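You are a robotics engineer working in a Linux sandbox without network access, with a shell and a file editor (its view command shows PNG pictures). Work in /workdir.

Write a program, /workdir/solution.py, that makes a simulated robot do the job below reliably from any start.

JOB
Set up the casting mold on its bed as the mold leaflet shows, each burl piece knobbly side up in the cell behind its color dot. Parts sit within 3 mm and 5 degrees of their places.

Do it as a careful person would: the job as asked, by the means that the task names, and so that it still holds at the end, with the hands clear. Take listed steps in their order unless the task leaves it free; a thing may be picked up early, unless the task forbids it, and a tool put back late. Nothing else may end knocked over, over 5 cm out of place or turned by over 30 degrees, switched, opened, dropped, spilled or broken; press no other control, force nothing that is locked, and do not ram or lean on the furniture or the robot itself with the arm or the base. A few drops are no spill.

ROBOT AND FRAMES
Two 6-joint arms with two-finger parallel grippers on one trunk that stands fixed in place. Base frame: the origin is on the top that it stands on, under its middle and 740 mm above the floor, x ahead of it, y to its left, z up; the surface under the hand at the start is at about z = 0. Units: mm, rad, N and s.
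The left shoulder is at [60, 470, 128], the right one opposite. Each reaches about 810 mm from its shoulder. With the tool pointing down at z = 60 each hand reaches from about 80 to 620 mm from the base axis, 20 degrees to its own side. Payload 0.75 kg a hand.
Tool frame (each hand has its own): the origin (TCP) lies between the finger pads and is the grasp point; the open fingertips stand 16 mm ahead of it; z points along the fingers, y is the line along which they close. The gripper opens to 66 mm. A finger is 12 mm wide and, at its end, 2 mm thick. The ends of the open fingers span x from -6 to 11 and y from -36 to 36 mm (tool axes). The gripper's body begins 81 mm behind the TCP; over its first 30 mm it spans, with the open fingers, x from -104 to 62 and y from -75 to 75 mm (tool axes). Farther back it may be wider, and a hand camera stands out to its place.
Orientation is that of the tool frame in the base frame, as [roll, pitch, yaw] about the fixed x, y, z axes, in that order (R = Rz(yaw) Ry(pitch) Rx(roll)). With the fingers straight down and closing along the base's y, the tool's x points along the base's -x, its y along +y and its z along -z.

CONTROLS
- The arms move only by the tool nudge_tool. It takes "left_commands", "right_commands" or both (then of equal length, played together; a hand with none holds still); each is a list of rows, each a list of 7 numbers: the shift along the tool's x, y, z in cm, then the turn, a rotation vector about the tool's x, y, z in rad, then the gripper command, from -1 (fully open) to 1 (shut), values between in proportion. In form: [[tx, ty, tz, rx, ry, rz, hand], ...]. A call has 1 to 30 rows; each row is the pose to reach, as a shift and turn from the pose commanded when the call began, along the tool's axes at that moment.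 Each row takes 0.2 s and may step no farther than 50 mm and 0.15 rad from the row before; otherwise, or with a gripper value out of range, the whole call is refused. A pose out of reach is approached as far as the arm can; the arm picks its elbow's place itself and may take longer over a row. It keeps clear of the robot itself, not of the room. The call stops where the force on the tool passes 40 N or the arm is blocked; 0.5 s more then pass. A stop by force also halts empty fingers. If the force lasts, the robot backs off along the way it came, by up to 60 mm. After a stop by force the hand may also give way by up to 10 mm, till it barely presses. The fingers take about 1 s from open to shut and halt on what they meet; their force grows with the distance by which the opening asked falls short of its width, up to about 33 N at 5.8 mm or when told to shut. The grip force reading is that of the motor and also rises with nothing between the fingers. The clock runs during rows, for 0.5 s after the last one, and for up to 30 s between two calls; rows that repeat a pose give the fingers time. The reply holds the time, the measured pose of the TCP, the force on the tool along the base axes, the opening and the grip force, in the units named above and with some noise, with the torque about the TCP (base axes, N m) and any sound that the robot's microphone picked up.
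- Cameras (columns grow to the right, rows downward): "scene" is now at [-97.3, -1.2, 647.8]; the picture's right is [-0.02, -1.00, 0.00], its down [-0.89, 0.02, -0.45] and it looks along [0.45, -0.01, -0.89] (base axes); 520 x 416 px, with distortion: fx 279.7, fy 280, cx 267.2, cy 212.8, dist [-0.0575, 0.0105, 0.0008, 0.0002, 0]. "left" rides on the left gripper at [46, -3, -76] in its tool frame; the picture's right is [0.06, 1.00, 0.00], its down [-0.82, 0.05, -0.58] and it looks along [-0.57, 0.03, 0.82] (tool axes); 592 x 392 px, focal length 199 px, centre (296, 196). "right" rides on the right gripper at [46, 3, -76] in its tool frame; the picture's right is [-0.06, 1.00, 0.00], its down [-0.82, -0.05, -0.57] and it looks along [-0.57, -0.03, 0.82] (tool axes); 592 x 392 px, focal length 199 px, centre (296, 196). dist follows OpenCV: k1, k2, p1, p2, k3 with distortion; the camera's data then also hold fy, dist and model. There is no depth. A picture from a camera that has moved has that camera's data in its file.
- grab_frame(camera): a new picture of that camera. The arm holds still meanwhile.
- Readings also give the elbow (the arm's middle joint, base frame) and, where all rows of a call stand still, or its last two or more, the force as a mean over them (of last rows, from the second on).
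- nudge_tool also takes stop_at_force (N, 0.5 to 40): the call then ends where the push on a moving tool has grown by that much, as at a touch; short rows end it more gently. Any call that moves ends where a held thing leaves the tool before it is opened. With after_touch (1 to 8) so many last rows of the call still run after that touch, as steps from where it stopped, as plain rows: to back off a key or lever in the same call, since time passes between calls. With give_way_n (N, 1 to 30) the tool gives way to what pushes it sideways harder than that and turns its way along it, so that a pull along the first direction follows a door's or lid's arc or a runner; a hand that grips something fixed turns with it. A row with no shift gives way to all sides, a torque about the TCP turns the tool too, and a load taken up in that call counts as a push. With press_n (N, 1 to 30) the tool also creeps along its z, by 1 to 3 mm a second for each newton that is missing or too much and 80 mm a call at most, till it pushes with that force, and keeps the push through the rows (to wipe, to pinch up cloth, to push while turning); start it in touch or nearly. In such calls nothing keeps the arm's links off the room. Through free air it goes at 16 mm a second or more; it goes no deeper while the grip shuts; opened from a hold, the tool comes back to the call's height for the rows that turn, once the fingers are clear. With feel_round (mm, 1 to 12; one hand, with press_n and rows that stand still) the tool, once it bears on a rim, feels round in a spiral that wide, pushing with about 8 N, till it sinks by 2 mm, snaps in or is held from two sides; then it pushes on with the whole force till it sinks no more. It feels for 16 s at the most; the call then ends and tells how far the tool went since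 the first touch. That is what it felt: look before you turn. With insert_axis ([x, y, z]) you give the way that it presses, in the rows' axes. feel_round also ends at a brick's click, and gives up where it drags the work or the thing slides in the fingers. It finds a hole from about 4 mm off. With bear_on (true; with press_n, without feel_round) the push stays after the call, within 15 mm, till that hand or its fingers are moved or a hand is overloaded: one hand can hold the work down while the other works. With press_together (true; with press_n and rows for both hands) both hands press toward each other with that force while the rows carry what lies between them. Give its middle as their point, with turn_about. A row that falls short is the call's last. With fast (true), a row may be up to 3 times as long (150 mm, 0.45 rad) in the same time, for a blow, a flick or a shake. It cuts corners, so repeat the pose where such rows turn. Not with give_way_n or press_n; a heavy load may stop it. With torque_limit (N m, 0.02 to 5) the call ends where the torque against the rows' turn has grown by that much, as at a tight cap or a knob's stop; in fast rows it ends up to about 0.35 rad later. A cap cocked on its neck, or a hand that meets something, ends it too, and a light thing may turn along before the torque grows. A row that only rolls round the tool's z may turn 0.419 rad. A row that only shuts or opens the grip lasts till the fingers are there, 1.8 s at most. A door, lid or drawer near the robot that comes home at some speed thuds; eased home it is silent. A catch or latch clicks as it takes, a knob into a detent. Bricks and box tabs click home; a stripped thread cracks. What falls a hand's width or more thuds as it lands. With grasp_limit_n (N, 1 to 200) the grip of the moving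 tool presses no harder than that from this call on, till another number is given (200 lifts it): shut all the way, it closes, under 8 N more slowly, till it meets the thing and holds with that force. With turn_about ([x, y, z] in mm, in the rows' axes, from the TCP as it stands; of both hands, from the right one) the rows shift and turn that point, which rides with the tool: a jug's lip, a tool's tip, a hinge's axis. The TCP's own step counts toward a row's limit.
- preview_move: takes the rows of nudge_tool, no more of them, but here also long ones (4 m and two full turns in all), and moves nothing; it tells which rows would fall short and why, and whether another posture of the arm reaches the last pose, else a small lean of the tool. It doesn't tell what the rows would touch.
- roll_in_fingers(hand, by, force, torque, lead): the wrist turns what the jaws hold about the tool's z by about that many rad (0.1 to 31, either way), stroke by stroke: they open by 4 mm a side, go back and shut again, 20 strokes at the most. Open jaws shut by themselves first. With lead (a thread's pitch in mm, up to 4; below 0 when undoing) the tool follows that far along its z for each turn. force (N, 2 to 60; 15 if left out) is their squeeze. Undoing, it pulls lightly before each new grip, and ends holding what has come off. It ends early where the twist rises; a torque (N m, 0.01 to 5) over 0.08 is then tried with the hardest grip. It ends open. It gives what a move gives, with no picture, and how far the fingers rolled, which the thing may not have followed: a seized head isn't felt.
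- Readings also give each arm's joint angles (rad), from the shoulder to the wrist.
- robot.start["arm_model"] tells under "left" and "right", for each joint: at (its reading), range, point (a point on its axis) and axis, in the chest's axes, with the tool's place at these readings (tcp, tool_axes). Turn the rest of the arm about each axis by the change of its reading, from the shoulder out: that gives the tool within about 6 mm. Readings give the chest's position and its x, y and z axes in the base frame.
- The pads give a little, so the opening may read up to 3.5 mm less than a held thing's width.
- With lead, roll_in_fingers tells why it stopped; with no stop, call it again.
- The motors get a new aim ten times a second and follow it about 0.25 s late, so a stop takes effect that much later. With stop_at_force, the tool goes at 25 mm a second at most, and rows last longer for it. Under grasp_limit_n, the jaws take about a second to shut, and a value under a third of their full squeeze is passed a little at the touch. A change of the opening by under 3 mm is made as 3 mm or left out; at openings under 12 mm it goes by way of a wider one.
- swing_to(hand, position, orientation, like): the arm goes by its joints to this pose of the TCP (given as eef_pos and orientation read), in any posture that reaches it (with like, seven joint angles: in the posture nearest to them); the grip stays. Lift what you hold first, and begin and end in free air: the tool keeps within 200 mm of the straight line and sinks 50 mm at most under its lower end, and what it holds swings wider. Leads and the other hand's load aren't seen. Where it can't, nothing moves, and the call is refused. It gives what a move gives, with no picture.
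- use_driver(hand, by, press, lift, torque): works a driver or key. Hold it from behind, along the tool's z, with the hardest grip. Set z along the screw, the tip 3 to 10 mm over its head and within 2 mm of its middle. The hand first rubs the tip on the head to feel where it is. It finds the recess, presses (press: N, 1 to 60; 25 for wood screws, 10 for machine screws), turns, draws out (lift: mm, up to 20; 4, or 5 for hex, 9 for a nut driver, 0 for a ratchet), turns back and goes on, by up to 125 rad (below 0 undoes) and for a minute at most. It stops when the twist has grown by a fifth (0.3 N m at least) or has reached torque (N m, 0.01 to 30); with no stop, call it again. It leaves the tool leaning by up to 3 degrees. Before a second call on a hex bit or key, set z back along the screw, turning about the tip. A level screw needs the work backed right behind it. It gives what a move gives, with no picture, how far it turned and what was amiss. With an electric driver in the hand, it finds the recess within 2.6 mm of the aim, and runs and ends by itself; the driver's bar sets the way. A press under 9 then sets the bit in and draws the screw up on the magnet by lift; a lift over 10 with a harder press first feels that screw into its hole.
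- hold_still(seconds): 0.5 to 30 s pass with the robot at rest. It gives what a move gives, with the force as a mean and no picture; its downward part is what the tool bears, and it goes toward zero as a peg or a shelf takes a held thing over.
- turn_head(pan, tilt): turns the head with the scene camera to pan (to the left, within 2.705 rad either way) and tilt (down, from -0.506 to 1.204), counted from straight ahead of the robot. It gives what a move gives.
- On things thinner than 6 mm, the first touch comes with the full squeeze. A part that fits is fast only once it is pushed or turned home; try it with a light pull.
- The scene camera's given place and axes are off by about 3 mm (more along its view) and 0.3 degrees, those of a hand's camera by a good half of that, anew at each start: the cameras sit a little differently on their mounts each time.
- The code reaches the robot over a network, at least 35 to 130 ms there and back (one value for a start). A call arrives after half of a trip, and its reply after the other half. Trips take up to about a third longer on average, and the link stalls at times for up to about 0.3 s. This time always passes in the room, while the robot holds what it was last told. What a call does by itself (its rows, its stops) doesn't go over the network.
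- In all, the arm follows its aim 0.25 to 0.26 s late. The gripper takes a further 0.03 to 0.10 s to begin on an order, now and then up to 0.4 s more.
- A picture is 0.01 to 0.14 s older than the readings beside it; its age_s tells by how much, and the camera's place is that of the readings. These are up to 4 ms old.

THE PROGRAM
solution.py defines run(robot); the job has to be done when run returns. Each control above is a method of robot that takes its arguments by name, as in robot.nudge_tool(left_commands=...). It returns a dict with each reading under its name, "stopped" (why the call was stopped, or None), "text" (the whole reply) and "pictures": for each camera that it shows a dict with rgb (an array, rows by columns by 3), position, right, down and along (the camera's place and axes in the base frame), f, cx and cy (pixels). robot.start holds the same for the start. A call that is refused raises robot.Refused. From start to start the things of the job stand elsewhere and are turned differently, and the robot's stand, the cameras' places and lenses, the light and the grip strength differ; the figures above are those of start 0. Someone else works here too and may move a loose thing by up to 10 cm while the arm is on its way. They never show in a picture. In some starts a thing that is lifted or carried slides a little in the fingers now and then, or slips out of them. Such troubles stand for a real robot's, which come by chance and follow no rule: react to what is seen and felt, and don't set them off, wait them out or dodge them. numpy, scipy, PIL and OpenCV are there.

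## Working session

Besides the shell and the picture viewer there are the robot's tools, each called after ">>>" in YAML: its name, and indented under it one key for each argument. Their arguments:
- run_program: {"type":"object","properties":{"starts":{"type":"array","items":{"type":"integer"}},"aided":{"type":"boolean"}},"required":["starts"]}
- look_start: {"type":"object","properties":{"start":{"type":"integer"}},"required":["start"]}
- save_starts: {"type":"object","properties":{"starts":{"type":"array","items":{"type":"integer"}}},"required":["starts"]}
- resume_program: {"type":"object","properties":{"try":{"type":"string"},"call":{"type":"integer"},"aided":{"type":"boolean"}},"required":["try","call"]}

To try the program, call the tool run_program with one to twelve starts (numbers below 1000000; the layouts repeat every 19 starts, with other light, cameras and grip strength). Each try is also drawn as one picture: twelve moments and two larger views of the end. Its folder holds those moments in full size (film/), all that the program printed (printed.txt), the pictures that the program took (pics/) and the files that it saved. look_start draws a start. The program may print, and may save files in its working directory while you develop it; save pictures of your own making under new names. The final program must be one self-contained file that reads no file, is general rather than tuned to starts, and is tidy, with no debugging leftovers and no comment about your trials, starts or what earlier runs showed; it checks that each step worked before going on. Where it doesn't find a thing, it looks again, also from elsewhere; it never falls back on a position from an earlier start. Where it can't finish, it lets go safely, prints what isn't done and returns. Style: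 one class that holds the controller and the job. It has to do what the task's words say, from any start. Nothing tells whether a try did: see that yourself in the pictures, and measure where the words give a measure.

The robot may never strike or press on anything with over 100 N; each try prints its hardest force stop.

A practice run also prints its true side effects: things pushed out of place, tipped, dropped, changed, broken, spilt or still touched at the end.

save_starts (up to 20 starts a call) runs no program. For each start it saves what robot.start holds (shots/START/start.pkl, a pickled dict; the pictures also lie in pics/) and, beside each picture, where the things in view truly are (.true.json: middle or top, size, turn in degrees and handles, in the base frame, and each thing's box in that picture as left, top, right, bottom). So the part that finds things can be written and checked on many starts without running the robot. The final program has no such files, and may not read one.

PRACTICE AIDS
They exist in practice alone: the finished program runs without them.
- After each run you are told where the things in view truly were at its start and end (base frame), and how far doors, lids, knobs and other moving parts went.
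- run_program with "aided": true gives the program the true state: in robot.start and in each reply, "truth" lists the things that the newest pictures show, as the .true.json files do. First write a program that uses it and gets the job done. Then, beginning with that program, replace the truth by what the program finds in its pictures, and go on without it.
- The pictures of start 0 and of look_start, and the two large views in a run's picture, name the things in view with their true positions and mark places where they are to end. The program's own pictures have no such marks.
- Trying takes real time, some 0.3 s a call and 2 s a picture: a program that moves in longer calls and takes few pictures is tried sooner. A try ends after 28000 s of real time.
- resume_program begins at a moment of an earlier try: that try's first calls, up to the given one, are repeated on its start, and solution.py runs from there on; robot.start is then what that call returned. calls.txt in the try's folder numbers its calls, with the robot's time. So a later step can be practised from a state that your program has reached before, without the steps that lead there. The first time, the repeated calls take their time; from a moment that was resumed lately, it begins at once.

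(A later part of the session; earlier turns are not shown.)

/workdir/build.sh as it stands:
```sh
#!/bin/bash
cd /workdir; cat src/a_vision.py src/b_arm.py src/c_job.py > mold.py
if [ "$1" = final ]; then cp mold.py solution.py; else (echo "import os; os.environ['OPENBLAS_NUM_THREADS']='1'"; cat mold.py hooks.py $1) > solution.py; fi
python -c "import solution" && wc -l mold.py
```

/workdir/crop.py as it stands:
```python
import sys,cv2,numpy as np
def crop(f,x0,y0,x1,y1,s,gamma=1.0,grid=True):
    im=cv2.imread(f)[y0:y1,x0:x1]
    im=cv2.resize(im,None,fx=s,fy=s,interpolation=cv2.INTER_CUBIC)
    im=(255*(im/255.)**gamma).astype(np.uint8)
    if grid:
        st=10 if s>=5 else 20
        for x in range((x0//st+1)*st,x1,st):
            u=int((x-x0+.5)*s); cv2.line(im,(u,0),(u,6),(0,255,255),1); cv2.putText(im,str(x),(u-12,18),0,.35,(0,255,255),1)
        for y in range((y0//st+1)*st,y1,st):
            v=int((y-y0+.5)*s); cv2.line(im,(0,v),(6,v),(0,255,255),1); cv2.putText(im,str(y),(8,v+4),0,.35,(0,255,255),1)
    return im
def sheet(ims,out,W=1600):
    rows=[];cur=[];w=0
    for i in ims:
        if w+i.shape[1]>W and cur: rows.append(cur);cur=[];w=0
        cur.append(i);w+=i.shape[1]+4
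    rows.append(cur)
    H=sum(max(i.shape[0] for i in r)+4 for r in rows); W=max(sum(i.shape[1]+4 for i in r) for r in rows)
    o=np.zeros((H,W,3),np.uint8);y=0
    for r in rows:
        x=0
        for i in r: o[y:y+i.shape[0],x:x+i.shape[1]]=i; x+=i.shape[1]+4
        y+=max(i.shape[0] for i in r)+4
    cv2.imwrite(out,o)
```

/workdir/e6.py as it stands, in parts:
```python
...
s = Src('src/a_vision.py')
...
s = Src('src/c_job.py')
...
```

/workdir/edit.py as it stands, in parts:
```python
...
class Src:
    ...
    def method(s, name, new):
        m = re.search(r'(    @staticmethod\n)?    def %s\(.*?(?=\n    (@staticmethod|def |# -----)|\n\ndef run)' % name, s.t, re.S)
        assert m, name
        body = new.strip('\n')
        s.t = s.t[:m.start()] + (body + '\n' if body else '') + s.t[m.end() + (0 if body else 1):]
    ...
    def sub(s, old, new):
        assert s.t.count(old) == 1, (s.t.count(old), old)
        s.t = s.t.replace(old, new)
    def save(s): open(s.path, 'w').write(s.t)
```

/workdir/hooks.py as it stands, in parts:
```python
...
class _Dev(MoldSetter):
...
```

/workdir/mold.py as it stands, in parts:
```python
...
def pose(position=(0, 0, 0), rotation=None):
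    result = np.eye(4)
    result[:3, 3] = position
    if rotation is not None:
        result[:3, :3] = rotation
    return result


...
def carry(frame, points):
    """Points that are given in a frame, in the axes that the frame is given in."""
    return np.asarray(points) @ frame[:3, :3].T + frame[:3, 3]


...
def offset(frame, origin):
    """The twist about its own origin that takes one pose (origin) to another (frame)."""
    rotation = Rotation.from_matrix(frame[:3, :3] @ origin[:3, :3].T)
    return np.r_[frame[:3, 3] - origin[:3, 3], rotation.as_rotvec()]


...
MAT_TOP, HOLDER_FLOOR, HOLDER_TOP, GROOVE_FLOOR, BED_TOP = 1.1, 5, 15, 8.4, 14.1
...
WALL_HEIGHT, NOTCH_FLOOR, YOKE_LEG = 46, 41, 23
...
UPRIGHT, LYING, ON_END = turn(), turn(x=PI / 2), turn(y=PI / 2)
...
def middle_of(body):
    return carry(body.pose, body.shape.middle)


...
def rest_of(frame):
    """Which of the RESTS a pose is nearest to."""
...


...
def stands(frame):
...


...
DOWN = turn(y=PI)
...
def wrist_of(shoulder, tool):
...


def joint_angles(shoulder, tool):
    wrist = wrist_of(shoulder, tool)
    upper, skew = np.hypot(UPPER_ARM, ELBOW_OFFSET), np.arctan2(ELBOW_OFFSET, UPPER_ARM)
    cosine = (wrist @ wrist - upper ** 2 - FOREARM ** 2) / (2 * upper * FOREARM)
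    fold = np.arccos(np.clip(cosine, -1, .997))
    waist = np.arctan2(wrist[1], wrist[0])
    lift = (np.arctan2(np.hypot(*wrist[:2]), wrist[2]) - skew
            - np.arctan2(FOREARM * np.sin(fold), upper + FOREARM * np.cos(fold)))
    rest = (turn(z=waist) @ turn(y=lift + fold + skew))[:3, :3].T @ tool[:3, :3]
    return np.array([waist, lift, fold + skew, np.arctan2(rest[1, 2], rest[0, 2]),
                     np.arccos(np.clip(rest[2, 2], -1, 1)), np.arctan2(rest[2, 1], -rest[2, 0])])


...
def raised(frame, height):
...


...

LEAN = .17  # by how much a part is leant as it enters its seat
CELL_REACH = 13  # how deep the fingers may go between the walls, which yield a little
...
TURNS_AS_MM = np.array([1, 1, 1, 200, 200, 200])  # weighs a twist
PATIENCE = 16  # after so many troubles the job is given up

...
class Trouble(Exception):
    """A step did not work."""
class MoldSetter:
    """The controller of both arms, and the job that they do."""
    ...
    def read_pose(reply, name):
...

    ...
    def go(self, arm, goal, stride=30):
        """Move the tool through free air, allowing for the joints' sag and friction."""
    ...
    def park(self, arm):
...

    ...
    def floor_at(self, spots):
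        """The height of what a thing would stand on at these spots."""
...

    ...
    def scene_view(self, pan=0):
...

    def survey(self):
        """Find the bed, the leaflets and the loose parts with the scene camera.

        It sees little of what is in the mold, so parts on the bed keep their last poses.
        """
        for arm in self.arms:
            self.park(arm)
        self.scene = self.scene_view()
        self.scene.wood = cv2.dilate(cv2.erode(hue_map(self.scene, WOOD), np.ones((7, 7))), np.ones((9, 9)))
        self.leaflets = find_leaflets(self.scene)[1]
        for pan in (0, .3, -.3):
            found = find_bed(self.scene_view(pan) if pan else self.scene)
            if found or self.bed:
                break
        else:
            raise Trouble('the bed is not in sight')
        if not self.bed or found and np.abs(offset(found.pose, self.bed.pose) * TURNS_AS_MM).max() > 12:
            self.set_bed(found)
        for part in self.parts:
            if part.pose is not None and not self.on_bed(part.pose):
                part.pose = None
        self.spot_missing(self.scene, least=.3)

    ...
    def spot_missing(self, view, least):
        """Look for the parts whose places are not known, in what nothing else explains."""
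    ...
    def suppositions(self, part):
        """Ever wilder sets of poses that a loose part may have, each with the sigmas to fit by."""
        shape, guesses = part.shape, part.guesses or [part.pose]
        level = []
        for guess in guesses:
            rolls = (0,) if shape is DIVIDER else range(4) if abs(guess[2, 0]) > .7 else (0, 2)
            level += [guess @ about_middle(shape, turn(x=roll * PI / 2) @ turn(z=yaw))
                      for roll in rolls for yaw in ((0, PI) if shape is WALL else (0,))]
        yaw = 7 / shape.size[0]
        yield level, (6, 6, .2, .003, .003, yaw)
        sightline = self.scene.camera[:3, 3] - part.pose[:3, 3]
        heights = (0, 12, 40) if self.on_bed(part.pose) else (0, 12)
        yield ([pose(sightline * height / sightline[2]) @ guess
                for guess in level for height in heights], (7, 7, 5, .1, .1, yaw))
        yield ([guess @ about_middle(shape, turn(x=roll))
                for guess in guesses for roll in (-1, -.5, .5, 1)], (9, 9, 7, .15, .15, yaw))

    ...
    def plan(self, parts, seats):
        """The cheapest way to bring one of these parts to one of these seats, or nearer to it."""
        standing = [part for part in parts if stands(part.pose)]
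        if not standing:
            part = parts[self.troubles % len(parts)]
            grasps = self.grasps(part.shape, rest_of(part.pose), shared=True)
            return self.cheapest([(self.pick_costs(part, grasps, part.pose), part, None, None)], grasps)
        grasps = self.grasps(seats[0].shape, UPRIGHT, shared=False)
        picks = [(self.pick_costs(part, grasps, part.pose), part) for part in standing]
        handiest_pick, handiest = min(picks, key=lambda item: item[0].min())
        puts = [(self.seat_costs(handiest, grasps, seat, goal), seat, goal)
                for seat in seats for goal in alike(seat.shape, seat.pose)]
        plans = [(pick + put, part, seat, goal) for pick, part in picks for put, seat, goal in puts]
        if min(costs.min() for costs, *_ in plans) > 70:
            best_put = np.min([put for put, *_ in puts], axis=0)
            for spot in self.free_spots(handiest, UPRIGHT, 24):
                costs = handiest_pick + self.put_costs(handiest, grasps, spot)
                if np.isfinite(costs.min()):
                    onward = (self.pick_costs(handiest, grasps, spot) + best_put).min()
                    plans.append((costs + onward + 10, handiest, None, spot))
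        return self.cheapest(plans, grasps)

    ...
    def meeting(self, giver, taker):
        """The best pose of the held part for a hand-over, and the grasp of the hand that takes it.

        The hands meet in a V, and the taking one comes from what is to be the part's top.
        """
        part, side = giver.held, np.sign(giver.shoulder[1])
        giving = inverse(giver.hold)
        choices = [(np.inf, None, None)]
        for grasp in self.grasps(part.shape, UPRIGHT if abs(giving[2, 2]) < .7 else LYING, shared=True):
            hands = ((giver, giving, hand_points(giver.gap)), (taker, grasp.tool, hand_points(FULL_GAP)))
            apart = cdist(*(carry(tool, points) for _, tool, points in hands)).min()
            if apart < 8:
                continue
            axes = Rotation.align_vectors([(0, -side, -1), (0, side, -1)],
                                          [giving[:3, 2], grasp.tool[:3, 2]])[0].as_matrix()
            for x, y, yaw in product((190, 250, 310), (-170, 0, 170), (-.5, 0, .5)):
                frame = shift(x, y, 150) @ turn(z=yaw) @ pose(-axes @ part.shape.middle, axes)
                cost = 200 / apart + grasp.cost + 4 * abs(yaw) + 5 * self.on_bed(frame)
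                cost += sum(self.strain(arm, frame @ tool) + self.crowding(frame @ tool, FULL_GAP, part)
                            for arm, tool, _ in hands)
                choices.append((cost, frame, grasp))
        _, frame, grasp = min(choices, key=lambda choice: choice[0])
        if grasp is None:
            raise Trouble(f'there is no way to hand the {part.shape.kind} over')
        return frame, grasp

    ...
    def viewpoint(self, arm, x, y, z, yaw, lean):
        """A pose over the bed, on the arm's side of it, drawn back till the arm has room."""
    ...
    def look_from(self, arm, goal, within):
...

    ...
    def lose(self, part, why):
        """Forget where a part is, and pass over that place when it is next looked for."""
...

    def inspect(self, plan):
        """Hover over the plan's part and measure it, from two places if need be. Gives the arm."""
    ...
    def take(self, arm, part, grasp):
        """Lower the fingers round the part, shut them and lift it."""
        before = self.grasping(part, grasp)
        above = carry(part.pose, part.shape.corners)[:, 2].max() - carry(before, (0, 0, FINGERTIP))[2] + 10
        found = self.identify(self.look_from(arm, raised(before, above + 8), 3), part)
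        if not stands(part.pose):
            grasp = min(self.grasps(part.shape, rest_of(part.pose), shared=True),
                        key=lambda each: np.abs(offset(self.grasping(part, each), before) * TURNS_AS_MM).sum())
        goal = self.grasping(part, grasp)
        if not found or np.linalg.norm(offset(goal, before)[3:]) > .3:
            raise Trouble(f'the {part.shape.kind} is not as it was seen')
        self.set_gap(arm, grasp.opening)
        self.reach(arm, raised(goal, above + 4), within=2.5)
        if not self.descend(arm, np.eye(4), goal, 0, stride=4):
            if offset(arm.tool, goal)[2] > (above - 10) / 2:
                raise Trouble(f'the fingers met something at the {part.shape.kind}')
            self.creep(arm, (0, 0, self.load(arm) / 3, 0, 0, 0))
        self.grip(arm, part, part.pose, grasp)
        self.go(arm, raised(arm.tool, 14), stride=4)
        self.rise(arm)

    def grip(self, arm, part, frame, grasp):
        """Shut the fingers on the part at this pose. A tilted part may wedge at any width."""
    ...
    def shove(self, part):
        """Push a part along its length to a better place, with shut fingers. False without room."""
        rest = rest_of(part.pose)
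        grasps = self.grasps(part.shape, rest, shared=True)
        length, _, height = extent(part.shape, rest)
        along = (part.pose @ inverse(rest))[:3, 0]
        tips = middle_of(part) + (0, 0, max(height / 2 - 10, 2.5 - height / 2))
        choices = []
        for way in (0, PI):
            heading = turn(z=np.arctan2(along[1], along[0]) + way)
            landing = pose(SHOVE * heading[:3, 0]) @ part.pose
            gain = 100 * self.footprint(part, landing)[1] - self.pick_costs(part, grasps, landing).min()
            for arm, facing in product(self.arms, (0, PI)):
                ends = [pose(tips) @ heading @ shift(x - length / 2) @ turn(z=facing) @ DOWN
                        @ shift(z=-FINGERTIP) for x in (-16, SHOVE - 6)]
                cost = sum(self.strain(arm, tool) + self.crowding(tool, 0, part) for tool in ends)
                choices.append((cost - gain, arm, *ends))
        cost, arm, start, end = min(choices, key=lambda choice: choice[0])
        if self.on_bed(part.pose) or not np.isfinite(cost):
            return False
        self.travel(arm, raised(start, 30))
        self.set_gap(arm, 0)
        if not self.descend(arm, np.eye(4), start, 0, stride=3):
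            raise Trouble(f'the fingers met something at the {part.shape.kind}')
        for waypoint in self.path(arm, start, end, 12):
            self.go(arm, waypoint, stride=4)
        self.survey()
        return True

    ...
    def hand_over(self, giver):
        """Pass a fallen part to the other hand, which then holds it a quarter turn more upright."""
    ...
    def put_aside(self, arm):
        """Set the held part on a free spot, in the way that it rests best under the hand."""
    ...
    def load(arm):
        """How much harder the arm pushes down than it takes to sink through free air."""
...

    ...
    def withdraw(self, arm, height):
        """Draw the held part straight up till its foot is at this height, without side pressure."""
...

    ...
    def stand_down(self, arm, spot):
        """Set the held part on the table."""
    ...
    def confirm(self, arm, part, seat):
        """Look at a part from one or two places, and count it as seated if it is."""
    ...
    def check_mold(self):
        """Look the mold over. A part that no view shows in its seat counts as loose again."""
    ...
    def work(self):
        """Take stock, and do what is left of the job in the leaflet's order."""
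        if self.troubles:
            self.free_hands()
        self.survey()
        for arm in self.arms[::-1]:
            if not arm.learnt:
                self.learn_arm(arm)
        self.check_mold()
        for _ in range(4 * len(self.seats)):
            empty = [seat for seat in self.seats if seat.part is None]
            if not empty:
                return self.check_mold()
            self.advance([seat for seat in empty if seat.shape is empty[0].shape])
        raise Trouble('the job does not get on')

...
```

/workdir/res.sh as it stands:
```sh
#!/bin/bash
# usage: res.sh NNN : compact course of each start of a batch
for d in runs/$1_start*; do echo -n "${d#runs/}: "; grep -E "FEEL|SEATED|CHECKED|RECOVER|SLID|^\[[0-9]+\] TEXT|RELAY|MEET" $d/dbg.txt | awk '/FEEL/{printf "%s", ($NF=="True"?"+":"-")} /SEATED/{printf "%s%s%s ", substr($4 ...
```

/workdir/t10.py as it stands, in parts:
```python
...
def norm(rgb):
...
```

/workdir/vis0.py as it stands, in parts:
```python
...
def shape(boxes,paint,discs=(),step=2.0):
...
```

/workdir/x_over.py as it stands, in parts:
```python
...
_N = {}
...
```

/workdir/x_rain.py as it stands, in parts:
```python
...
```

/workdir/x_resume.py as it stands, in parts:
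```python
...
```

>>> resume_program:
  try: "024_start22"
  call: 542
  aided: true

```text
start 22: the program crashed; ended at 930 s after 0 calls; force stops 0; side effects: none; picture: runs/031_start22/film.png
truly, at the start (base frame, mm): slotted side wall middle [443.0, 374.0, 23.0], turned -177.0 degrees; red clamp yoke middle [451.0, 270.0, 20.0], turned 128.0 degrees; slotted side wall middle [284.0, 268.0, 23.0], turned -72.0 degrees; red clamp yoke middle [394.0, 182.0, 20.0], turned 102.0 degrees; white mold divider middle [241.0, -157.0, 25.0], turned -86.0 degrees; white mold divider middle [245.0, -201.0, 25.0], turned -86.0 degrees; white mold divider middle [248.0, -245.0, 25.0], turned -86.0 degrees; white mold divider middle [251.0, -289.0, 25.0], turned -86.0 degrees; blue burl piece middle [337.0, -175.0, 17.0], turned 144.0 degrees; orange burl piece middle [459.0, -294.0, 17.0], turned 150.0 degrees; purple burl piece middle [417.0, -52.0, 17.0], turned -26.0 degrees; divider holder middle [246.0, -223.0, 8.0], turned -86.0 degrees; mold leaflet middle [580.0, -8.0, 133.0], turned -93.0 degrees
truly, at the end (base frame, mm): slotted side wall middle [269.0, 50.0, 31.0], turned -90.0 degrees; red clamp yoke middle [451.0, 270.0, 20.0], turned 128.0 degrees; slotted side wall middle [351.0, 50.0, 31.0], turned 90.0 degrees; red clamp yoke middle [394.0, 182.0, 20.0], turned 102.0 degrees; white mold divider middle [310.0, 31.0, 34.0], turned 90.0 degrees; white mold divider middle [310.0, -7.0, 34.0], turned 90.0 degrees; white mold divider middle [309.0, 107.0, 34.0], turned 90.0 degrees; white mold divider middle [311.0, 69.0, 34.0], turned 90.0 degrees; blue burl piece middle [337.0, -175.0, 17.0], turned 144.0 degrees; orange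 burl piece middle [459.0, -294.0, 17.0], turned 150.0 degrees; purple burl piece middle [417.0, -52.0, 17.0], turned -26.0 degrees; red rim gasket middle [310.0, -690.0, 5.0], turned -90.0 degrees; flat black gasket middle [140.0, -690.0, 14.0], turned -90.0 degrees; gasket rest middle [140.0, -690.0, 6.0], turned -90.0 degrees; mold leaflet middle [580.0, -8.0, 133.0], turned -93.0 degrees; divider holder middle [246.0, -223.0, 8.0], turned -86.0 degrees
Traceback (most recent call last):
  File "solution.py", line 1892, in run
    job.set_bed(bed)
    ~~~~~~~~~~~^^^^^
  File "solution.py", line 872, in set_bed
    seats = self.make_seats(bed)
  File "solution.py", line 943, in make_seats
    burls = [seat(f'{dye} burl piece', BURLS[dye], x, 0, BED_TOP, PI / 2, top - BED_TOP, [(0, 0)])
                                       ~~~~~^^^^^
KeyError: (66, 124, 185)
```

```bash
cd /workdir && sed -i 's/    job.set_bed(bed)/    bed.shape = make_bed(DYES); job.set_bed(bed)\n    for a in arms: a.learnt = True/' x_resume.py && cat x_resume.py x_rain.py > tmp/h.py && ./build.sh tmp/h.py && python - <<'E'
import pickle
start, arms, bed, seats, parts, leaflets, scene = pickle.load(open('/workdir/tmp/state_024_start22_542.pkl','rb'))
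print(vars(arms[0]).keys(), vars(scene).keys(), [s.name for s in seats])
E
```

```text
1763 mold.py
dict_keys(['name', 'shoulder', 'command', 'reading', 'errors', 'spread', 'last_look', 'lag', 'heading', 'grip', 'held', 'hold', 'width', 'drags', 'parked', 'learnt', 'tool', 'gap', 'push']) dict_keys(['image', 'focal', 'centre', 'camera', 'clear', 'only']) ['near wall', 'far wall', 'divider 1', 'divider 2', 'divider 3', 'divider 4', 'blue burl piece', 'orange burl piece', 'purple burl piece', 'left yoke', 'right yoke']
```

>>> resume_program:
  try: "024_start22"
  call: 542
  aided: true

```text
start 22: the program ran to its end; ended at 1226 s after 166 calls; force stops 0; side effects: none; picture: runs/032_start22/film.png
truly, at the start (base frame, mm): slotted side wall middle [443.0, 374.0, 23.0], turned -177.0 degrees; red clamp yoke middle [451.0, 270.0, 20.0], turned 128.0 degrees; slotted side wall middle [284.0, 268.0, 23.0], turned -72.0 degrees; red clamp yoke middle [394.0, 182.0, 20.0], turned 102.0 degrees; white mold divider middle [241.0, -157.0, 25.0], turned -86.0 degrees; white mold divider middle [245.0, -201.0, 25.0], turned -86.0 degrees; white mold divider middle [248.0, -245.0, 25.0], turned -86.0 degrees; white mold divider middle [251.0, -289.0, 25.0], turned -86.0 degrees; blue burl piece middle [337.0, -175.0, 17.0], turned 144.0 degrees; orange burl piece middle [459.0, -294.0, 17.0], turned 150.0 degrees; purple burl piece middle [417.0, -52.0, 17.0], turned -26.0 degrees; divider holder middle [246.0, -223.0, 8.0], turned -86.0 degrees; mold leaflet middle [580.0, -8.0, 133.0], turned -93.0 degrees
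truly, at the end (base frame, mm): slotted side wall middle [269.0, 50.0, 31.0], turned -90.0 degrees; red clamp yoke middle [310.0, 118.0, 50.0], turned -90.0 degrees; slotted side wall middle [351.0, 50.0, 31.0], turned 90.0 degrees; red clamp yoke middle [310.0, -28.0, 50.0], turned -90.0 degrees; white mold divider middle [310.0, 31.0, 34.0], turned 90.0 degrees; white mold divider middle [310.0, -7.0, 34.0], turned 90.0 degrees; white mold divider middle [310.0, 107.0, 34.0], turned 90.0 degrees; white mold divider middle [310.0, 69.0, 34.0], turned 90.0 degrees; blue burl piece middle [309.0, 88.0, 31.0], turned 92.0 degrees; orange burl piece middle [309.0, 53.0, 58.0], turned 90.0 degrees; purple burl piece middle [306.0, 10.0, 58.0], turned 90.0 degrees; white oil strainer middle [303.0, 540.0, 21.0], turned -90.0 degrees; small steel washer middle [245.0, 605.0, 21.0], turned -90.0 degrees; red exhaust valve middle [303.0, 585.0, 17.0], turned -90.0 degrees; short green vane middle [303.0, 630.0, 20.0], turned 0.0 degrees; pump parts board middle [275.0, 645.0, 12.0], turned -90.0 degrees
The mold is set up.
cpu 15 calls 166
```

>>> resume_program:
  try: "024_start22"
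  call: 542
  aided: true

```text
start 22: the program ran to its end; ended at 1226 s after 165 calls; force stops 0; side effects: none; picture: runs/033_start22/film.png
truly, at the start (base frame, mm): slotted side wall middle [443.0, 374.0, 23.0], turned -177.0 degrees; red clamp yoke middle [451.0, 270.0, 20.0], turned 128.0 degrees; slotted side wall middle [284.0, 268.0, 23.0], turned -72.0 degrees; red clamp yoke middle [394.0, 182.0, 20.0], turned 102.0 degrees; white mold divider middle [241.0, -157.0, 25.0], turned -86.0 degrees; white mold divider middle [245.0, -201.0, 25.0], turned -86.0 degrees; white mold divider middle [248.0, -245.0, 25.0], turned -86.0 degrees; white mold divider middle [251.0, -289.0, 25.0], turned -86.0 degrees; blue burl piece middle [337.0, -175.0, 17.0], turned 144.0 degrees; orange burl piece middle [459.0, -294.0, 17.0], turned 150.0 degrees; purple burl piece middle [417.0, -52.0, 17.0], turned -26.0 degrees; divider holder middle [246.0, -223.0, 8.0], turned -86.0 degrees; mold leaflet middle [580.0, -8.0, 133.0], turned -93.0 degrees
truly, at the end (base frame, mm): slotted side wall middle [269.0, 50.0, 31.0], turned -90.0 degrees; red clamp yoke middle [310.0, 134.0, 21.0], turned 63.0 degrees; slotted side wall middle [351.0, 50.0, 31.0], turned 90.0 degrees; red clamp yoke middle [309.0, -13.0, 55.0], turned -90.0 degrees; white mold divider middle [310.0, 31.0, 34.0], turned 90.0 degrees; white mold divider middle [309.0, -7.0, 34.0], turned 90.0 degrees; white mold divider middle [310.0, 107.0, 34.0], turned 90.0 degrees; white mold divider middle [310.0, 69.0, 34.0], turned 90.0 degrees; blue burl piece middle [311.0, 88.0, 31.0], turned 91.0 degrees; orange burl piece middle [310.0, 50.0, 31.0], turned 92.0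 degrees; purple burl piece middle [315.0, -51.0, 27.0], turned 179.0 degrees; white oil strainer middle [303.0, 540.0, 21.0], turned -90.0 degrees; small steel washer middle [245.0, 605.0, 21.0], turned -90.0 degrees; red exhaust valve middle [303.0, 585.0, 17.0], turned -90.0 degrees; short green vane middle [303.0, 630.0, 20.0], turned 0.0 degrees; pump parts board middle [275.0, 645.0, 12.0], turned -90.0 degrees
The mold is set up.
cpu 15 calls 165
```

>>> resume_program:
  try: "024_start22"
  call: 542
  aided: true

```text
start 22: the program ran to its end; ended at 1311 s after 216 calls; force stops 0; side effects: none; picture: runs/034_start22/film.png
truly, at the start (base frame, mm): slotted side wall middle [443.0, 374.0, 23.0], turned -177.0 degrees; red clamp yoke middle [451.0, 270.0, 20.0], turned 128.0 degrees; slotted side wall middle [284.0, 268.0, 23.0], turned -72.0 degrees; red clamp yoke middle [394.0, 182.0, 20.0], turned 102.0 degrees; white mold divider middle [241.0, -157.0, 25.0], turned -86.0 degrees; white mold divider middle [245.0, -201.0, 25.0], turned -86.0 degrees; white mold divider middle [248.0, -245.0, 25.0], turned -86.0 degrees; white mold divider middle [251.0, -289.0, 25.0], turned -86.0 degrees; blue burl piece middle [337.0, -175.0, 17.0], turned 144.0 degrees; orange burl piece middle [459.0, -294.0, 17.0], turned 150.0 degrees; purple burl piece middle [417.0, -52.0, 17.0], turned -26.0 degrees; divider holder middle [246.0, -223.0, 8.0], turned -86.0 degrees; mold leaflet middle [580.0, -8.0, 133.0], turned -93.0 degrees
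truly, at the end (base frame, mm): slotted side wall middle [269.0, 50.0, 31.0], turned -90.0 degrees; red clamp yoke middle [321.0, 198.0, 15.0], turned -35.0 degrees; slotted side wall middle [351.0, 50.0, 31.0], turned 90.0 degrees; red clamp yoke middle [310.0, -23.0, 47.0], turned 90.0 degrees; white mold divider middle [310.0, 30.0, 34.0], turned 90.0 degrees; white mold divider middle [310.0, -7.0, 34.0], turned 90.0 degrees; white mold divider middle [310.0, 107.0, 34.0], turned 90.0 degrees; blue burl piece middle [304.0, 85.0, 58.0], turned 90.0 degrees; orange burl piece middle [304.0, 51.0, 47.0], turned 90.0 degrees; purple burl piece middle [328.0, 55.0, 79.0], turned 60.0 degrees; white oil strainer middle [303.0, 540.0, 21.0], turned -90.0 degrees; small steel washer middle [245.0, 605.0, 21.0], turned -90.0 degrees; red exhaust valve middle [303.0, 585.0, 17.0], turned -90.0 degrees; short green vane middle [303.0, 630.0, 20.0], turned 0.0 degrees; small steel washer middle [245.0, 665.0, 21.0], turned -90.0 degrees; pump parts board middle [275.0, 645.0, 12.0], turned -90.0 degrees
The mold is set up.
cpu 18 calls 216
```

>>> resume_program:
  try: "024_start22"
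  call: 542
  aided: true

```text
start 22: the program ran to its end; ended at 1554 s after 269 calls; force stops 0; side effects: cm yoke1 is still touched; picture: runs/035_start22/film.png
truly, at the start (base frame, mm): slotted side wall middle [443.0, 374.0, 23.0], turned -177.0 degrees; red clamp yoke middle [451.0, 270.0, 20.0], turned 128.0 degrees; slotted side wall middle [284.0, 268.0, 23.0], turned -72.0 degrees; red clamp yoke middle [394.0, 182.0, 20.0], turned 102.0 degrees; white mold divider middle [241.0, -157.0, 25.0], turned -86.0 degrees; white mold divider middle [245.0, -201.0, 25.0], turned -86.0 degrees; white mold divider middle [248.0, -245.0, 25.0], turned -86.0 degrees; white mold divider middle [251.0, -289.0, 25.0], turned -86.0 degrees; blue burl piece middle [337.0, -175.0, 17.0], turned 144.0 degrees; orange burl piece middle [459.0, -294.0, 17.0], turned 150.0 degrees; purple burl piece middle [417.0, -52.0, 17.0], turned -26.0 degrees; divider holder middle [246.0, -223.0, 8.0], turned -86.0 degrees; mold leaflet middle [580.0, -8.0, 133.0], turned -93.0 degrees
truly, at the end (base frame, mm): slotted side wall middle [269.0, 51.0, 31.0], turned -90.0 degrees; red clamp yoke middle [310.0, 122.0, 50.0], turned -90.0 degrees; slotted side wall middle [351.0, 50.0, 31.0], turned 90.0 degrees; red clamp yoke middle [181.0, -38.0, 122.0], turned 134.0 degrees; white mold divider middle [309.0, 31.0, 34.0], turned 90.0 degrees; white mold divider middle [310.0, -6.0, 34.0], turned 90.0 degrees; white mold divider middle [310.0, 107.0, 34.0], turned 90.0 degrees; white mold divider middle [309.0, 69.0, 34.0], turned 90.0 degrees; blue burl piece middle [311.0, 89.0, 31.0], turned 88.0 degrees; orange burl piece middle [315.0,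 52.0, 31.0], turned 90.0 degrees; purple burl piece middle [307.0, -41.0, 27.0], turned -160.0 degrees; divider holder middle [246.0, -223.0, 8.0], turned -86.0 degrees; red rim gasket middle [310.0, -690.0, 5.0], turned -90.0 degrees; flat black gasket middle [140.0, -690.0, 14.0], turned -90.0 degrees; gasket rest middle [140.0, -690.0, 6.0], turned -90.0 degrees; clear chamber tube middle [310.0, -840.0, 55.0], turned -90.0 degrees
Trouble: the left arm does not get to its goal
Trouble: the left arm does not get to its goal
Trouble: the left arm does not get to its goal
Trouble: the left arm does not get to its goal
Trouble: the left arm does not get to its goal
Trouble: the left arm does not get to its goal
Trouble: the left arm does not get to its goal
Trouble: the left arm does not get to its goal
Trouble: the left arm does not get to its goal
Trouble: the left arm does not get to its goal
Trouble: the left arm does not get to its goal
Trouble: the left arm does not get to its goal
Trouble: the left arm does not get to its goal
Trouble: the left arm does not get to its goal
Trouble: the left arm does not get to its goal
Trouble: the left arm does not get to its goal
Trouble: the left arm does not get to its goal
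Trouble: the left arm stopped: stopped in row 7 (left hand): the arm was blocked; the commanded pose is now the measured one
Not done: right yoke
cpu 21 calls 269
```

```bash
cd /workdir; grep -n -v "creep\|descend" runs/035_start22/dbg.txt | cut -c1-200 | tail -60 | head -42; tail -5 runs/035_start22/calls.txt | cut -c1-200
```

```text
83:[115 1134s]   ident yoke True 2 ['155/168', '91/209'] [ 0.16 -0.01  0.32 -0.01  0.07  0.03] z 0.6 up [ 0.11  0.02 57.3 ]
94:[127 1153s]   grip left 12.9 of 13.6 [-0.2  0.1 -0.6 -0.3 -0.2  0.2]
95:[138 1177s]   cal left True 565/725 [ 1.15 -0.27 -0.06  0.01  0.22  0.02]
96:[138 1177s] RAIN left yoke
97:[138 1177s] plan yoke [395. 181.] left right yoke cost 28 lean 10 w 13.6 0.2s
98:[141 1185s]   cal left True 235/306 [-0.38 -0.25  0.07 -0.03 -0.06  0.04]
99:[141 1185s]   ident yoke True 20 ['216/269', '127/153', '175/278'] [-0.26  1.38  0.07  0.03 -0.15 -0.66] z 0.1 up [-0.15 -0.03 57.3 ]
100:[141 1185s] plan yoke [395. 182.] left right yoke cost 28 lean 10 w 13.6 0.3s
101:[143 1188s]   cal left True 194/273 [-0.37  0.08  0.15 -0.04 -0.03  0.02]
102:[143 1188s]   ident yoke True 10 ['144/170', '126/160', '195/302'] [ 0.49  0.1   0.16  0.04 -0.28  0.14] z 0.2 up [-0.43 -0.07 57.3 ]
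113:[155 1207s]   grip left 12.9 of 13.6 [ 0.4 -0.5 -0.4 -0.2 -0.4  0.3]
114:[163 1223s] RECOVER the left arm does not get to its goal
115:[163 1223s] withdraw
116:[163 1223s] RELAY [175.24   2.45]
117:[169 1242s] RECOVER the left arm does not get to its goal
118:[169 1242s] withdraw
119:[169 1242s] RELAY [139.83  25.52]
120:[176 1265s] RECOVER the left arm does not get to its goal
121:[176 1265s] withdraw
122:[176 1265s] RELAY [169.96  28.66]
123:[182 1286s] RECOVER the left arm does not get to its goal
124:[182 1286s] withdraw
125:[182 1286s] RELAY [189.31  -0.43]
126:[188 1306s] RECOVER the left arm does not get to its goal
127:[188 1306s] withdraw
128:[188 1306s] RELAY [162.47 -15.53]
129:[194 1326s] RECOVER the left arm does not get to its goal
130:[194 1326s] withdraw
131:[194 1326s] RELAY [158.79  -2.81]
132:[200 1345s] RECOVER the left arm does not get to its goal
133:[200 1345s] withdraw
134:[200 1345s] RELAY [159.89  -0.57]
135:[207 1364s] RECOVER the left arm does not get to its goal
136:[207 1364s] withdraw
137:[207 1364s] RELAY [178.67   9.25]
138:[213 1383s] RECOVER the left arm does not get to its goal
139:[213 1383s] withdraw
140:[213 1383s] RELAY [190.53   3.77]
141:[219 1403s] RECOVER the left arm does not get to its goal
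142:[219 1403s] withdraw
143:[219 1403s] RELAY [167.72   7.43]
144:[225 1423s] RECOVER the left arm does not get to its goal
807 1546.7 s nudge_tool
808 1548.7 s nudge_tool
809 1550.8 s nudge_tool
810 1553.4 s nudge_tool
811 1554.3 s nudge_tool
```

View /workdir/runs/035_start22/film.png

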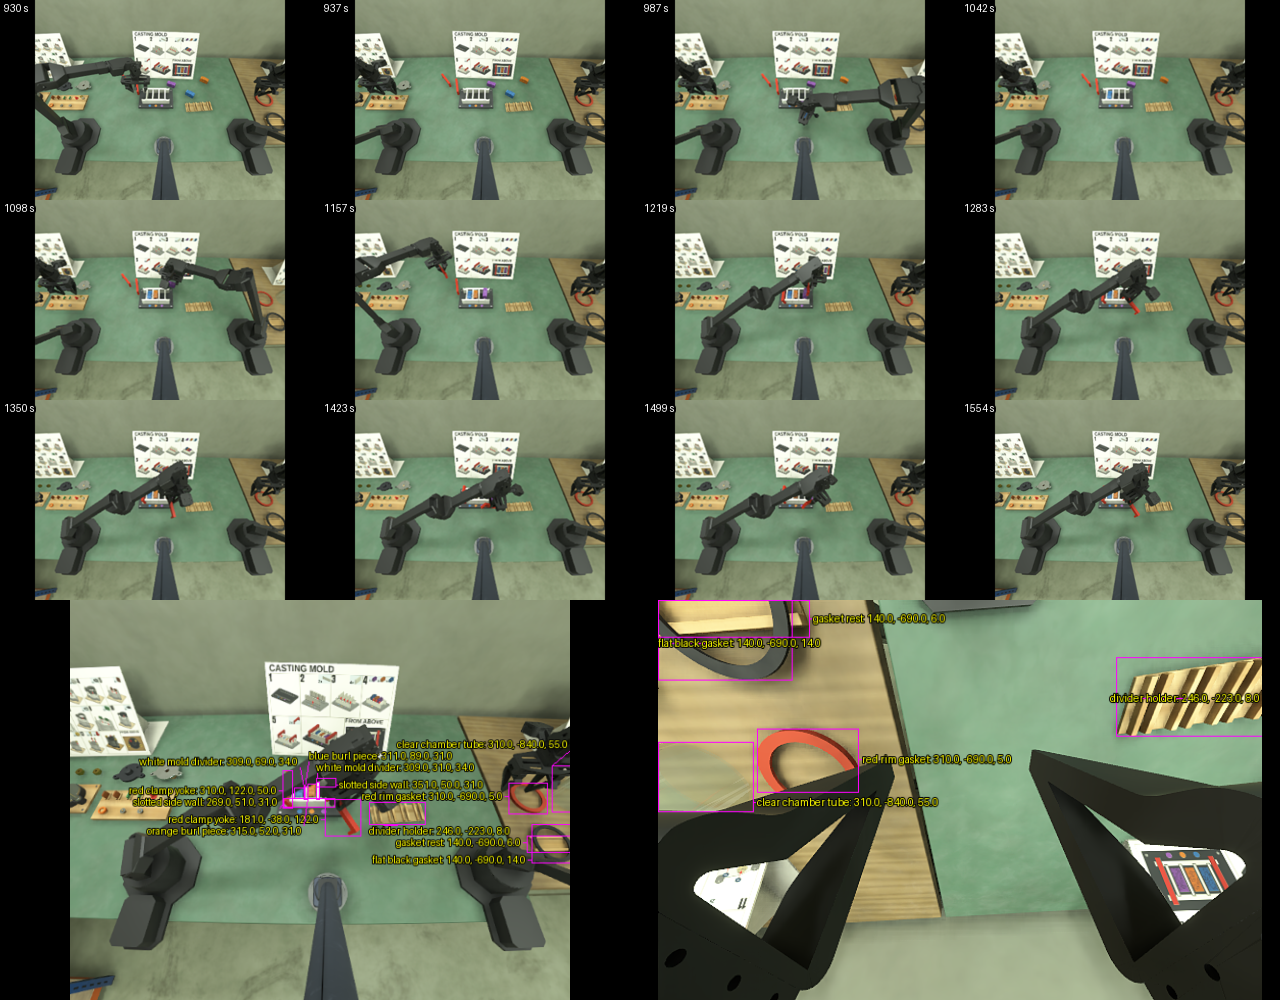

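```bash
cd /workdir && python - <<'E'
import pickle, numpy as np
np.set_printoptions(precision=2, suppress=True, linewidth=200)
import mold as m
start, log = pickle.load(open('runs/035_start22/log.pkl','rb'))
sh=np.array([60,470,128.])
for i,(n,kw,r) in enumerate(log,1):
    if 156<=i<=172 and 'left_eef_pos' in r:
        p=m.MoldSetter.read_pose(r,'left')
        t=r['text']; k=t.find('reach')
        print(i,n,len(kw.get('left_commands',[])),np.array(r['left_eef_pos']),np.array(r['left_joint angles']), m.joint_angles(sh,p), 'st %.0f'%np.linalg.norm(m.wrist_of(sh,p)), t[max(k-60,0):k+120].replace('\n','|') if k>=0 else '')
print(start['arm_model']['left']['range'])
E
```

```text
156 nudge_tool 4 [406.9 185.1  46.2] [ 0.65  0.49  0.    1.49  0.08  1.26 -2.31] [-0.65  0.49  1.49 -0.08  1.26  2.32] st 483 
157 nudge_tool 8 [407.1 184.1 132.5] [ 0.65  0.41  0.    1.33  0.08  1.51 -2.28] [-0.65  0.41  1.33 -0.08  1.51  2.28] st 511 
158 nudge_tool 29 [317.9 -28.7 129.7] [ 1.19  1.04  0.    0.21 -0.29  1.96  1.1 ] [-1.19  1.01  0.27  0.29  1.92 -1.11] st 606 
159 nudge_tool 2 [316.6 -30.1 127.4] [ 1.19  1.1   0.    0.1  -0.29  2.    1.1 ] [-1.19  1.    0.3   0.28  1.9  -1.14] st 605 
160 nudge_tool 2 [316.5 -29.9 124.5] [ 1.19  1.1   0.    0.12 -0.29  2.    1.1 ] [-1.19  1.02  0.28  0.29  1.91 -1.13] st 605 
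161 nudge_tool 2 [315.4 -28.9 121.8] [ 1.19  1.1   0.    0.12 -0.29  2.    1.09] [-1.19  1.02  0.28  0.28  1.92 -1.11] st 605 
162 nudge_tool 3 [317.4 -29.3 116.7] [ 1.19  1.09  0.    0.17 -0.29  1.97  1.09] [-1.19  1.03  0.27  0.29  1.92 -1.11] st 606 
163 nudge_tool 3 [316.8 -29.3 128.9] [ 1.19  1.08  0.    0.14 -0.29  1.98  1.1 ] [-1.19  1.01  0.27  0.28  1.92 -1.12] st 606 
164 nudge_tool 11 [182.7 -43.7 134.6] [ 1.37  1.11  0.    0.05 -0.1   2.19  0.26] [-1.37  0.96  0.34  0.09  2.05 -0.27] st 604 
165 nudge_tool 12 [182.5 -43.8 135.5] [ 1.37  1.1   0.    0.05 -0.1   2.19  0.26] [-1.37  0.96  0.34  0.09  2.05 -0.27] st 604 
166 nudge_tool 13 [177.7 -44.9 136.3] [ 1.38  1.1   0.    0.05 -0.1   2.19  0.28] [-1.38  0.96  0.34  0.1   2.05 -0.3 ] st 604 
167 nudge_tool 13 [167.8 -47.  136.9] [ 1.4   1.1   0.    0.05 -0.12  2.19  0.34] [-1.4   0.96  0.34  0.11  2.05 -0.35] st 604 
168 nudge_tool 13 [167.9 -47.  137.2] [ 1.4   1.1   0.    0.05 -0.12  2.19  0.34] [-1.4   0.96  0.35  0.11  2.04 -0.35] st 604 
169 nudge_tool 13 [167.9 -47.  137.4] [ 1.4   1.1   0.    0.05 -0.12  2.19  0.34] [-1.4   0.96  0.34  0.11  2.05 -0.35] st 604 
170 nudge_tool 4 [195.9 -43.5 161.4] [ 1.35  1.02  0.    0.12 -0.1   2.15  0.27] [-1.35  0.95  0.27  0.1   2.07 -0.28] st 605 
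171 nudge_tool 12 [161.4 -47.8 154.4] [ 1.4   1.07  0.    0.05 -0.06  2.19  0.07] [-1.4   0.93  0.34  0.05  2.05 -0.07] st 604 
172 nudge_tool 14 [145.9 -50.9 150.1] [ 1.42  1.07  0.    0.06 -0.04  2.19  0.02] [-1.42  0.93  0.35  0.04  2.04 -0.03] st 604 
[[-3.05433, 3.05433], [-1.81514, 1.22173], [0.0, 0.0], [0.03491, 3.10669], [-3.05433, 3.05433], [-1.8326, 2.19911], [-3.05433, 3.05433]]
```

```bash
cd /workdir && python - <<'E'
import re,glob,cv2,pickle,numpy as np
from crop import sheet
ims=[]
for d in ['032','033','034','035']:
    d=f'runs/{d}_start22'
    start,log=pickle.load(open(d+'/log.pkl','rb'))
    ns=[(int(re.match(r'\[(\d+)',l).group(1)),l.split('RAIN')[1].strip()) for l in open(d+'/dbg.txt') if 'RAIN' in l]
    for n,name in ns:
        if name in('purple burl piece','right yoke') or (n,name)==ns[-1] or (n,name)==ns[2]:
            r=log[n-1][2]; pic=list(r['pictures'].values())[0]
            im=cv2.resize(pic['rgb'][0:260,130:460,::-1],None,fx=1.2,fy=1.2,interpolation=cv2.INTER_CUBIC).copy()
            cv2.putText(im,f'{d[5:8]} {n} {name}',(4,14),0,.45,(0,255,255),1); ims.append(im)
sheet(ims,'tmp/rain.png',W=1620); print(len(ims))
E
```

```text
8
```

View /workdir/tmp/rain.png

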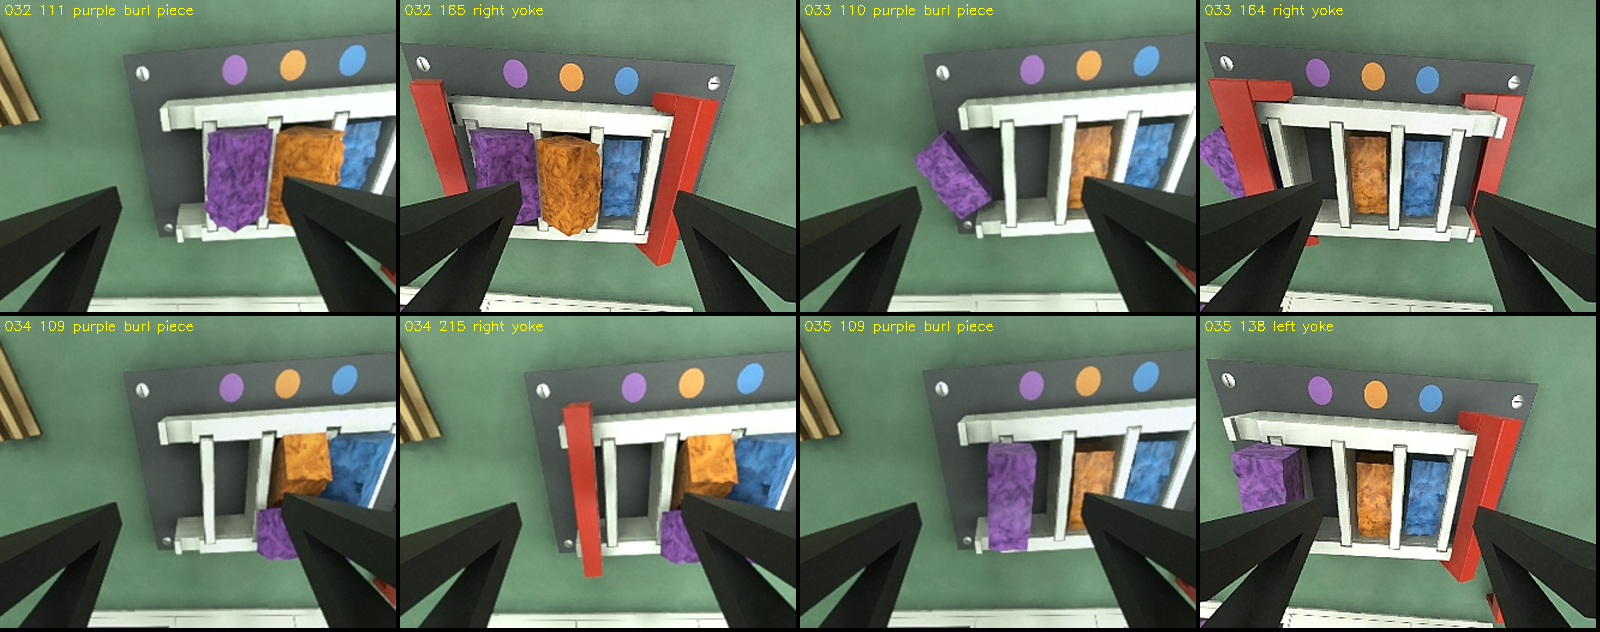

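```bash
cd /workdir && cat edit.py && cat > ed8.py <<'E'
from edit import Src
b = Src('src/b_arm.py')
b.sub("fold = np.arccos(np.clip(cosine, -1, .997))", "fold = np.arccos(np.clip(cosine, -1, .97))  # an elbow that gets straight may flip over")
b.save()
c = Src('src/c_job.py')
c.sub("PATIENCE = 16 ", "PATIENCE = 24 ")
c.method('on_bed', '''
    def on_bed(self, shape, frame):
        """Whether any of a shape at this pose is over the bed."""
        return self.floor_at(carry(frame, shape.points)).any()
''')
c.sub("if part.pose is not None and not self.on_bed(part.pose):", "if part.pose is not None and not self.on_bed(part.shape, part.pose):")
c.sub("heights = (0, 12, 40) if self.on_bed(part.pose) else (0, 12)", "heights = (0, 12, 40) if self.on_bed(shape, part.pose) else (0, 12)")
c.sub("5 * self.on_bed(frame)", "5 * self.on_bed(part.shape, frame)")
c.sub("if self.on_bed(part.pose) or not np.isfinite(cost):", "if not np.isfinite(cost):")
c.sub('''        """The cheapest way to bring one of these parts to one of these seats, or nearer to it."""
        standing = [part for part in parts if stands(part.pose)]
        if not standing:
            part = parts[self.troubles % len(parts)]
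            grasps = self.grasps(part.shape, rest_of(part.pose), shared=True)
''', '''        """The cheapest way to bring one of these parts to one of these seats, or nearer to it.

        A plan without a goal only lifts the part, to right it or to put it aside.
        """
        standing = [part for part in parts if stands(part.pose)]
        if not (standing and seats):
            part = parts[self.troubles % len(parts)]
            grasps = self.grasps(part.shape, rest_of(part.pose), shared=not stands(part.pose))
''')
c.method('search', '''
    def search(self):
        """Look for missing parts from elsewhere: with the hands, and with the head turned.

        What is not seen anywhere may be hidden in the mold.
        """
        def views():
            for aside in (0, 200, 330):
                for arm in self.arms:
                    yield self.look_from(arm, self.viewpoint(arm, -20, aside, 170 + aside / 8, 0, 0), 15)
                    self.park(arm)
                    if not aside:
                        yield self.scene_view(.45 * np.sign(arm.shoulder[1]))
        for view in views():
            self.spot_missing(view, least=.55)
            if not self.missing():
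                return
        decoys, self.decoys = self.decoys, []
        if not (all(self.on_bed(decoy.shape, decoy.pose) for decoy in decoys) and self.take_apart()):
            raise Trouble(f'a {self.missing()[0].shape.kind} is not in sight')
''')
c.sub('''        self.grip(arm, part, part.pose, grasp)
        self.go(arm, raised(arm.tool, 14), stride=4)
''', '''        self.grip(arm, part, part.pose, grasp)
        if self.on_bed(part.shape, part.pose):
            self.withdraw(arm, GROOVE_FLOOR + WALL_HEIGHT)
        self.go(arm, raised(arm.tool, 14), stride=4)
''')
c.method('loose', '''
    def missing(self):
        return [part for part in self.parts if part.pose is None]
''')
c.method('advance', '''
    def advance(self, parts, seats):
        """Look at the handiest of these parts, and move it on unless it is in a seat already."""
        plan = self.plan(parts, seats)
        arm, part = self.inspect(plan), plan.part
        for seat in self.seats:
            if (seat.shape is part.shape and not seat.part
                    and np.linalg.norm(offset(part.pose, seat.pose)[:3]) < 8
                    and self.confirm(arm, part, seat)):
                return
        self.move(part, seats)

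    def move(self, part, seats):
        """Bring a part into one of these seats, or a step nearer to that; without seats, aside."""
        plan = self.plan([part], seats)
        failures = sum(np.linalg.norm(place - middle_of(part)) < 12 for place in self.failed_picks)
        if failures > 1 or not np.isfinite(plan.cost):
            if self.on_bed(part.shape, part.pose) and self.take_apart() or self.shove(part):
                return
        if not np.isfinite(plan.cost):
            self.lose(part, f'there is no way to move the {part.shape.kind}')
        arm, seat = plan.arm, plan.seat
        self.failed_picks.append(middle_of(part))
        self.take(arm, part, plan.grasp)
        self.failed_picks.pop()
        if seat:
            (self.lay_in if part.shape.kind == 'burl' else self.insert)(arm, seat, plan.goal)
            if not self.confirm(arm, part, seat):
                raise Trouble(f'the {seat.name} is not in its seat')
        elif plan.goal is not None:
            self.stand_down(arm, plan.goal)
        elif rest_of(DOWN @ arm.hold) is UPRIGHT or abs(arm.gap + 1 - plan.grasp.width) > 4:
            self.put_aside(arm)
            self.survey()
        else:
            self.put_aside(self.hand_over(arm))

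    def take_apart(self):
        """Put aside the last seated part that the fingers can get at. False if there is none."""
        for seat in self.seats[::-1]:
            part = seat.part
            if part and np.isfinite(self.plan([part], []).cost):
                seat.part = part.seat = None
                self.move(part, [])
                return True
        return False

    def next_step(self, due):
        """Fill this seat or one like it, once nothing is missing, astray on the bed or in too early."""
        loose = [part for part in self.parts if part.seat is None and part.pose is not None]
        strays = [part for part in loose if self.on_bed(part.shape, part.pose)]
        early = any(seat.part and STAGES.index(seat.shape.kind) > STAGES.index(due.shape.kind)
                    for seat in self.seats)
        if strays:
            self.advance(strays, [])
        elif self.missing():
            self.search()
        elif not (early and self.take_apart()):
            self.advance([part for part in loose if part.shape is due.shape],
                         [seat for seat in self.seats if seat.shape is due.shape and not seat.part])
''')
c.sub('''        for _ in range(4 * len(self.seats)):
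            empty = [seat for seat in self.seats if seat.part is None]
            if not empty:
                return self.check_mold()
            self.advance([seat for seat in empty if seat.shape is empty[0].shape])
''', '''        for _ in range(4 * len(self.seats)):
            empty = [seat for seat in self.seats if seat.part is None]
            if not empty:
                return self.check_mold()
            self.next_step(empty[0])
''')
c.sub("LEAN = .17 ", "STAGES = ('wall', 'divider', 'burl', 'yoke')\nLEAN = .17 ")
c.save()
E
python ed8.py && cat >> hooks.py <<'E'
_apart = MoldSetter.take_apart
def _dev_apart(s):
    s.p('APART'); r = _apart(s); s.p('APARTED', r); return r
_Dev.take_apart = _dev_apart
_search = MoldSetter.search
def _dev_search(s):
    s.p('SEARCH', [q.shape.kind for q in s.missing()]); m = s.missing(); _search(s); s.p('SEARCHED', [None if q.pose is None else (middle_of(q).round().tolist(), round(q.pose[2, 2])) for q in m])
_Dev.search = _dev_search
E
sed -i 's#/MEET/{printf "meet "}#/MEET/{printf "meet "} /APART$/{printf "apart "} /SEARCH /{printf "search "} /SHOVE /{printf "shove "}#; s#|RELAY|MEET"#|RELAY|MEET|APART|SEARCH|SHOVE"#' res.sh; ./build.sh x_over.py; grep -n "on_bed\|self.loose" mold.py
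```

```text
import re
class Src:
    def __init__(s, path): s.path = path; s.t = open(path).read()
    def method(s, name, new):
        m = re.search(r'(    @staticmethod\n)?    def %s\(.*?(?=\n    (@staticmethod|def |# -----)|\n\ndef run)' % name, s.t, re.S)
        assert m, name
        body = new.strip('\n')
        s.t = s.t[:m.start()] + (body + '\n' if body else '') + s.t[m.end() + (0 if body else 1):]
    def func(s, name, new):
        m = re.search(r'^def %s\(.*?(?=\n\n\n|\Z)' % name, s.t, re.S | re.M)
        assert m, name
        s.t = s.t[:m.start()] + new.strip('\n') + s.t[m.end():]
    def sub(s, old, new):
        assert s.t.count(old) == 1, (s.t.count(old), old)
        s.t = s.t.replace(old, new)
    def save(s): open(s.path, 'w').write(s.t)
1799 mold.py
840:    def on_bed(self, shape, frame):
867:            if part.pose is not None and not self.on_bed(part.shape, part.pose):
1032:        heights = (0, 12, 40) if self.on_bed(shape, part.pose) else (0, 12)
1229:                cost = 200 / apart + grasp.cost + 4 * abs(yaw) + 5 * self.on_bed(part.shape, frame)
1290:        if not (all(self.on_bed(decoy.shape, decoy.pose) for decoy in decoys) and self.take_apart()):
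1336:        if self.on_bed(part.shape, part.pose):
1688:            if self.on_bed(part.shape, part.pose) and self.take_apart() or self.shove(part):
1721:        strays = [part for part in loose if self.on_bed(part.shape, part.pose)]
```

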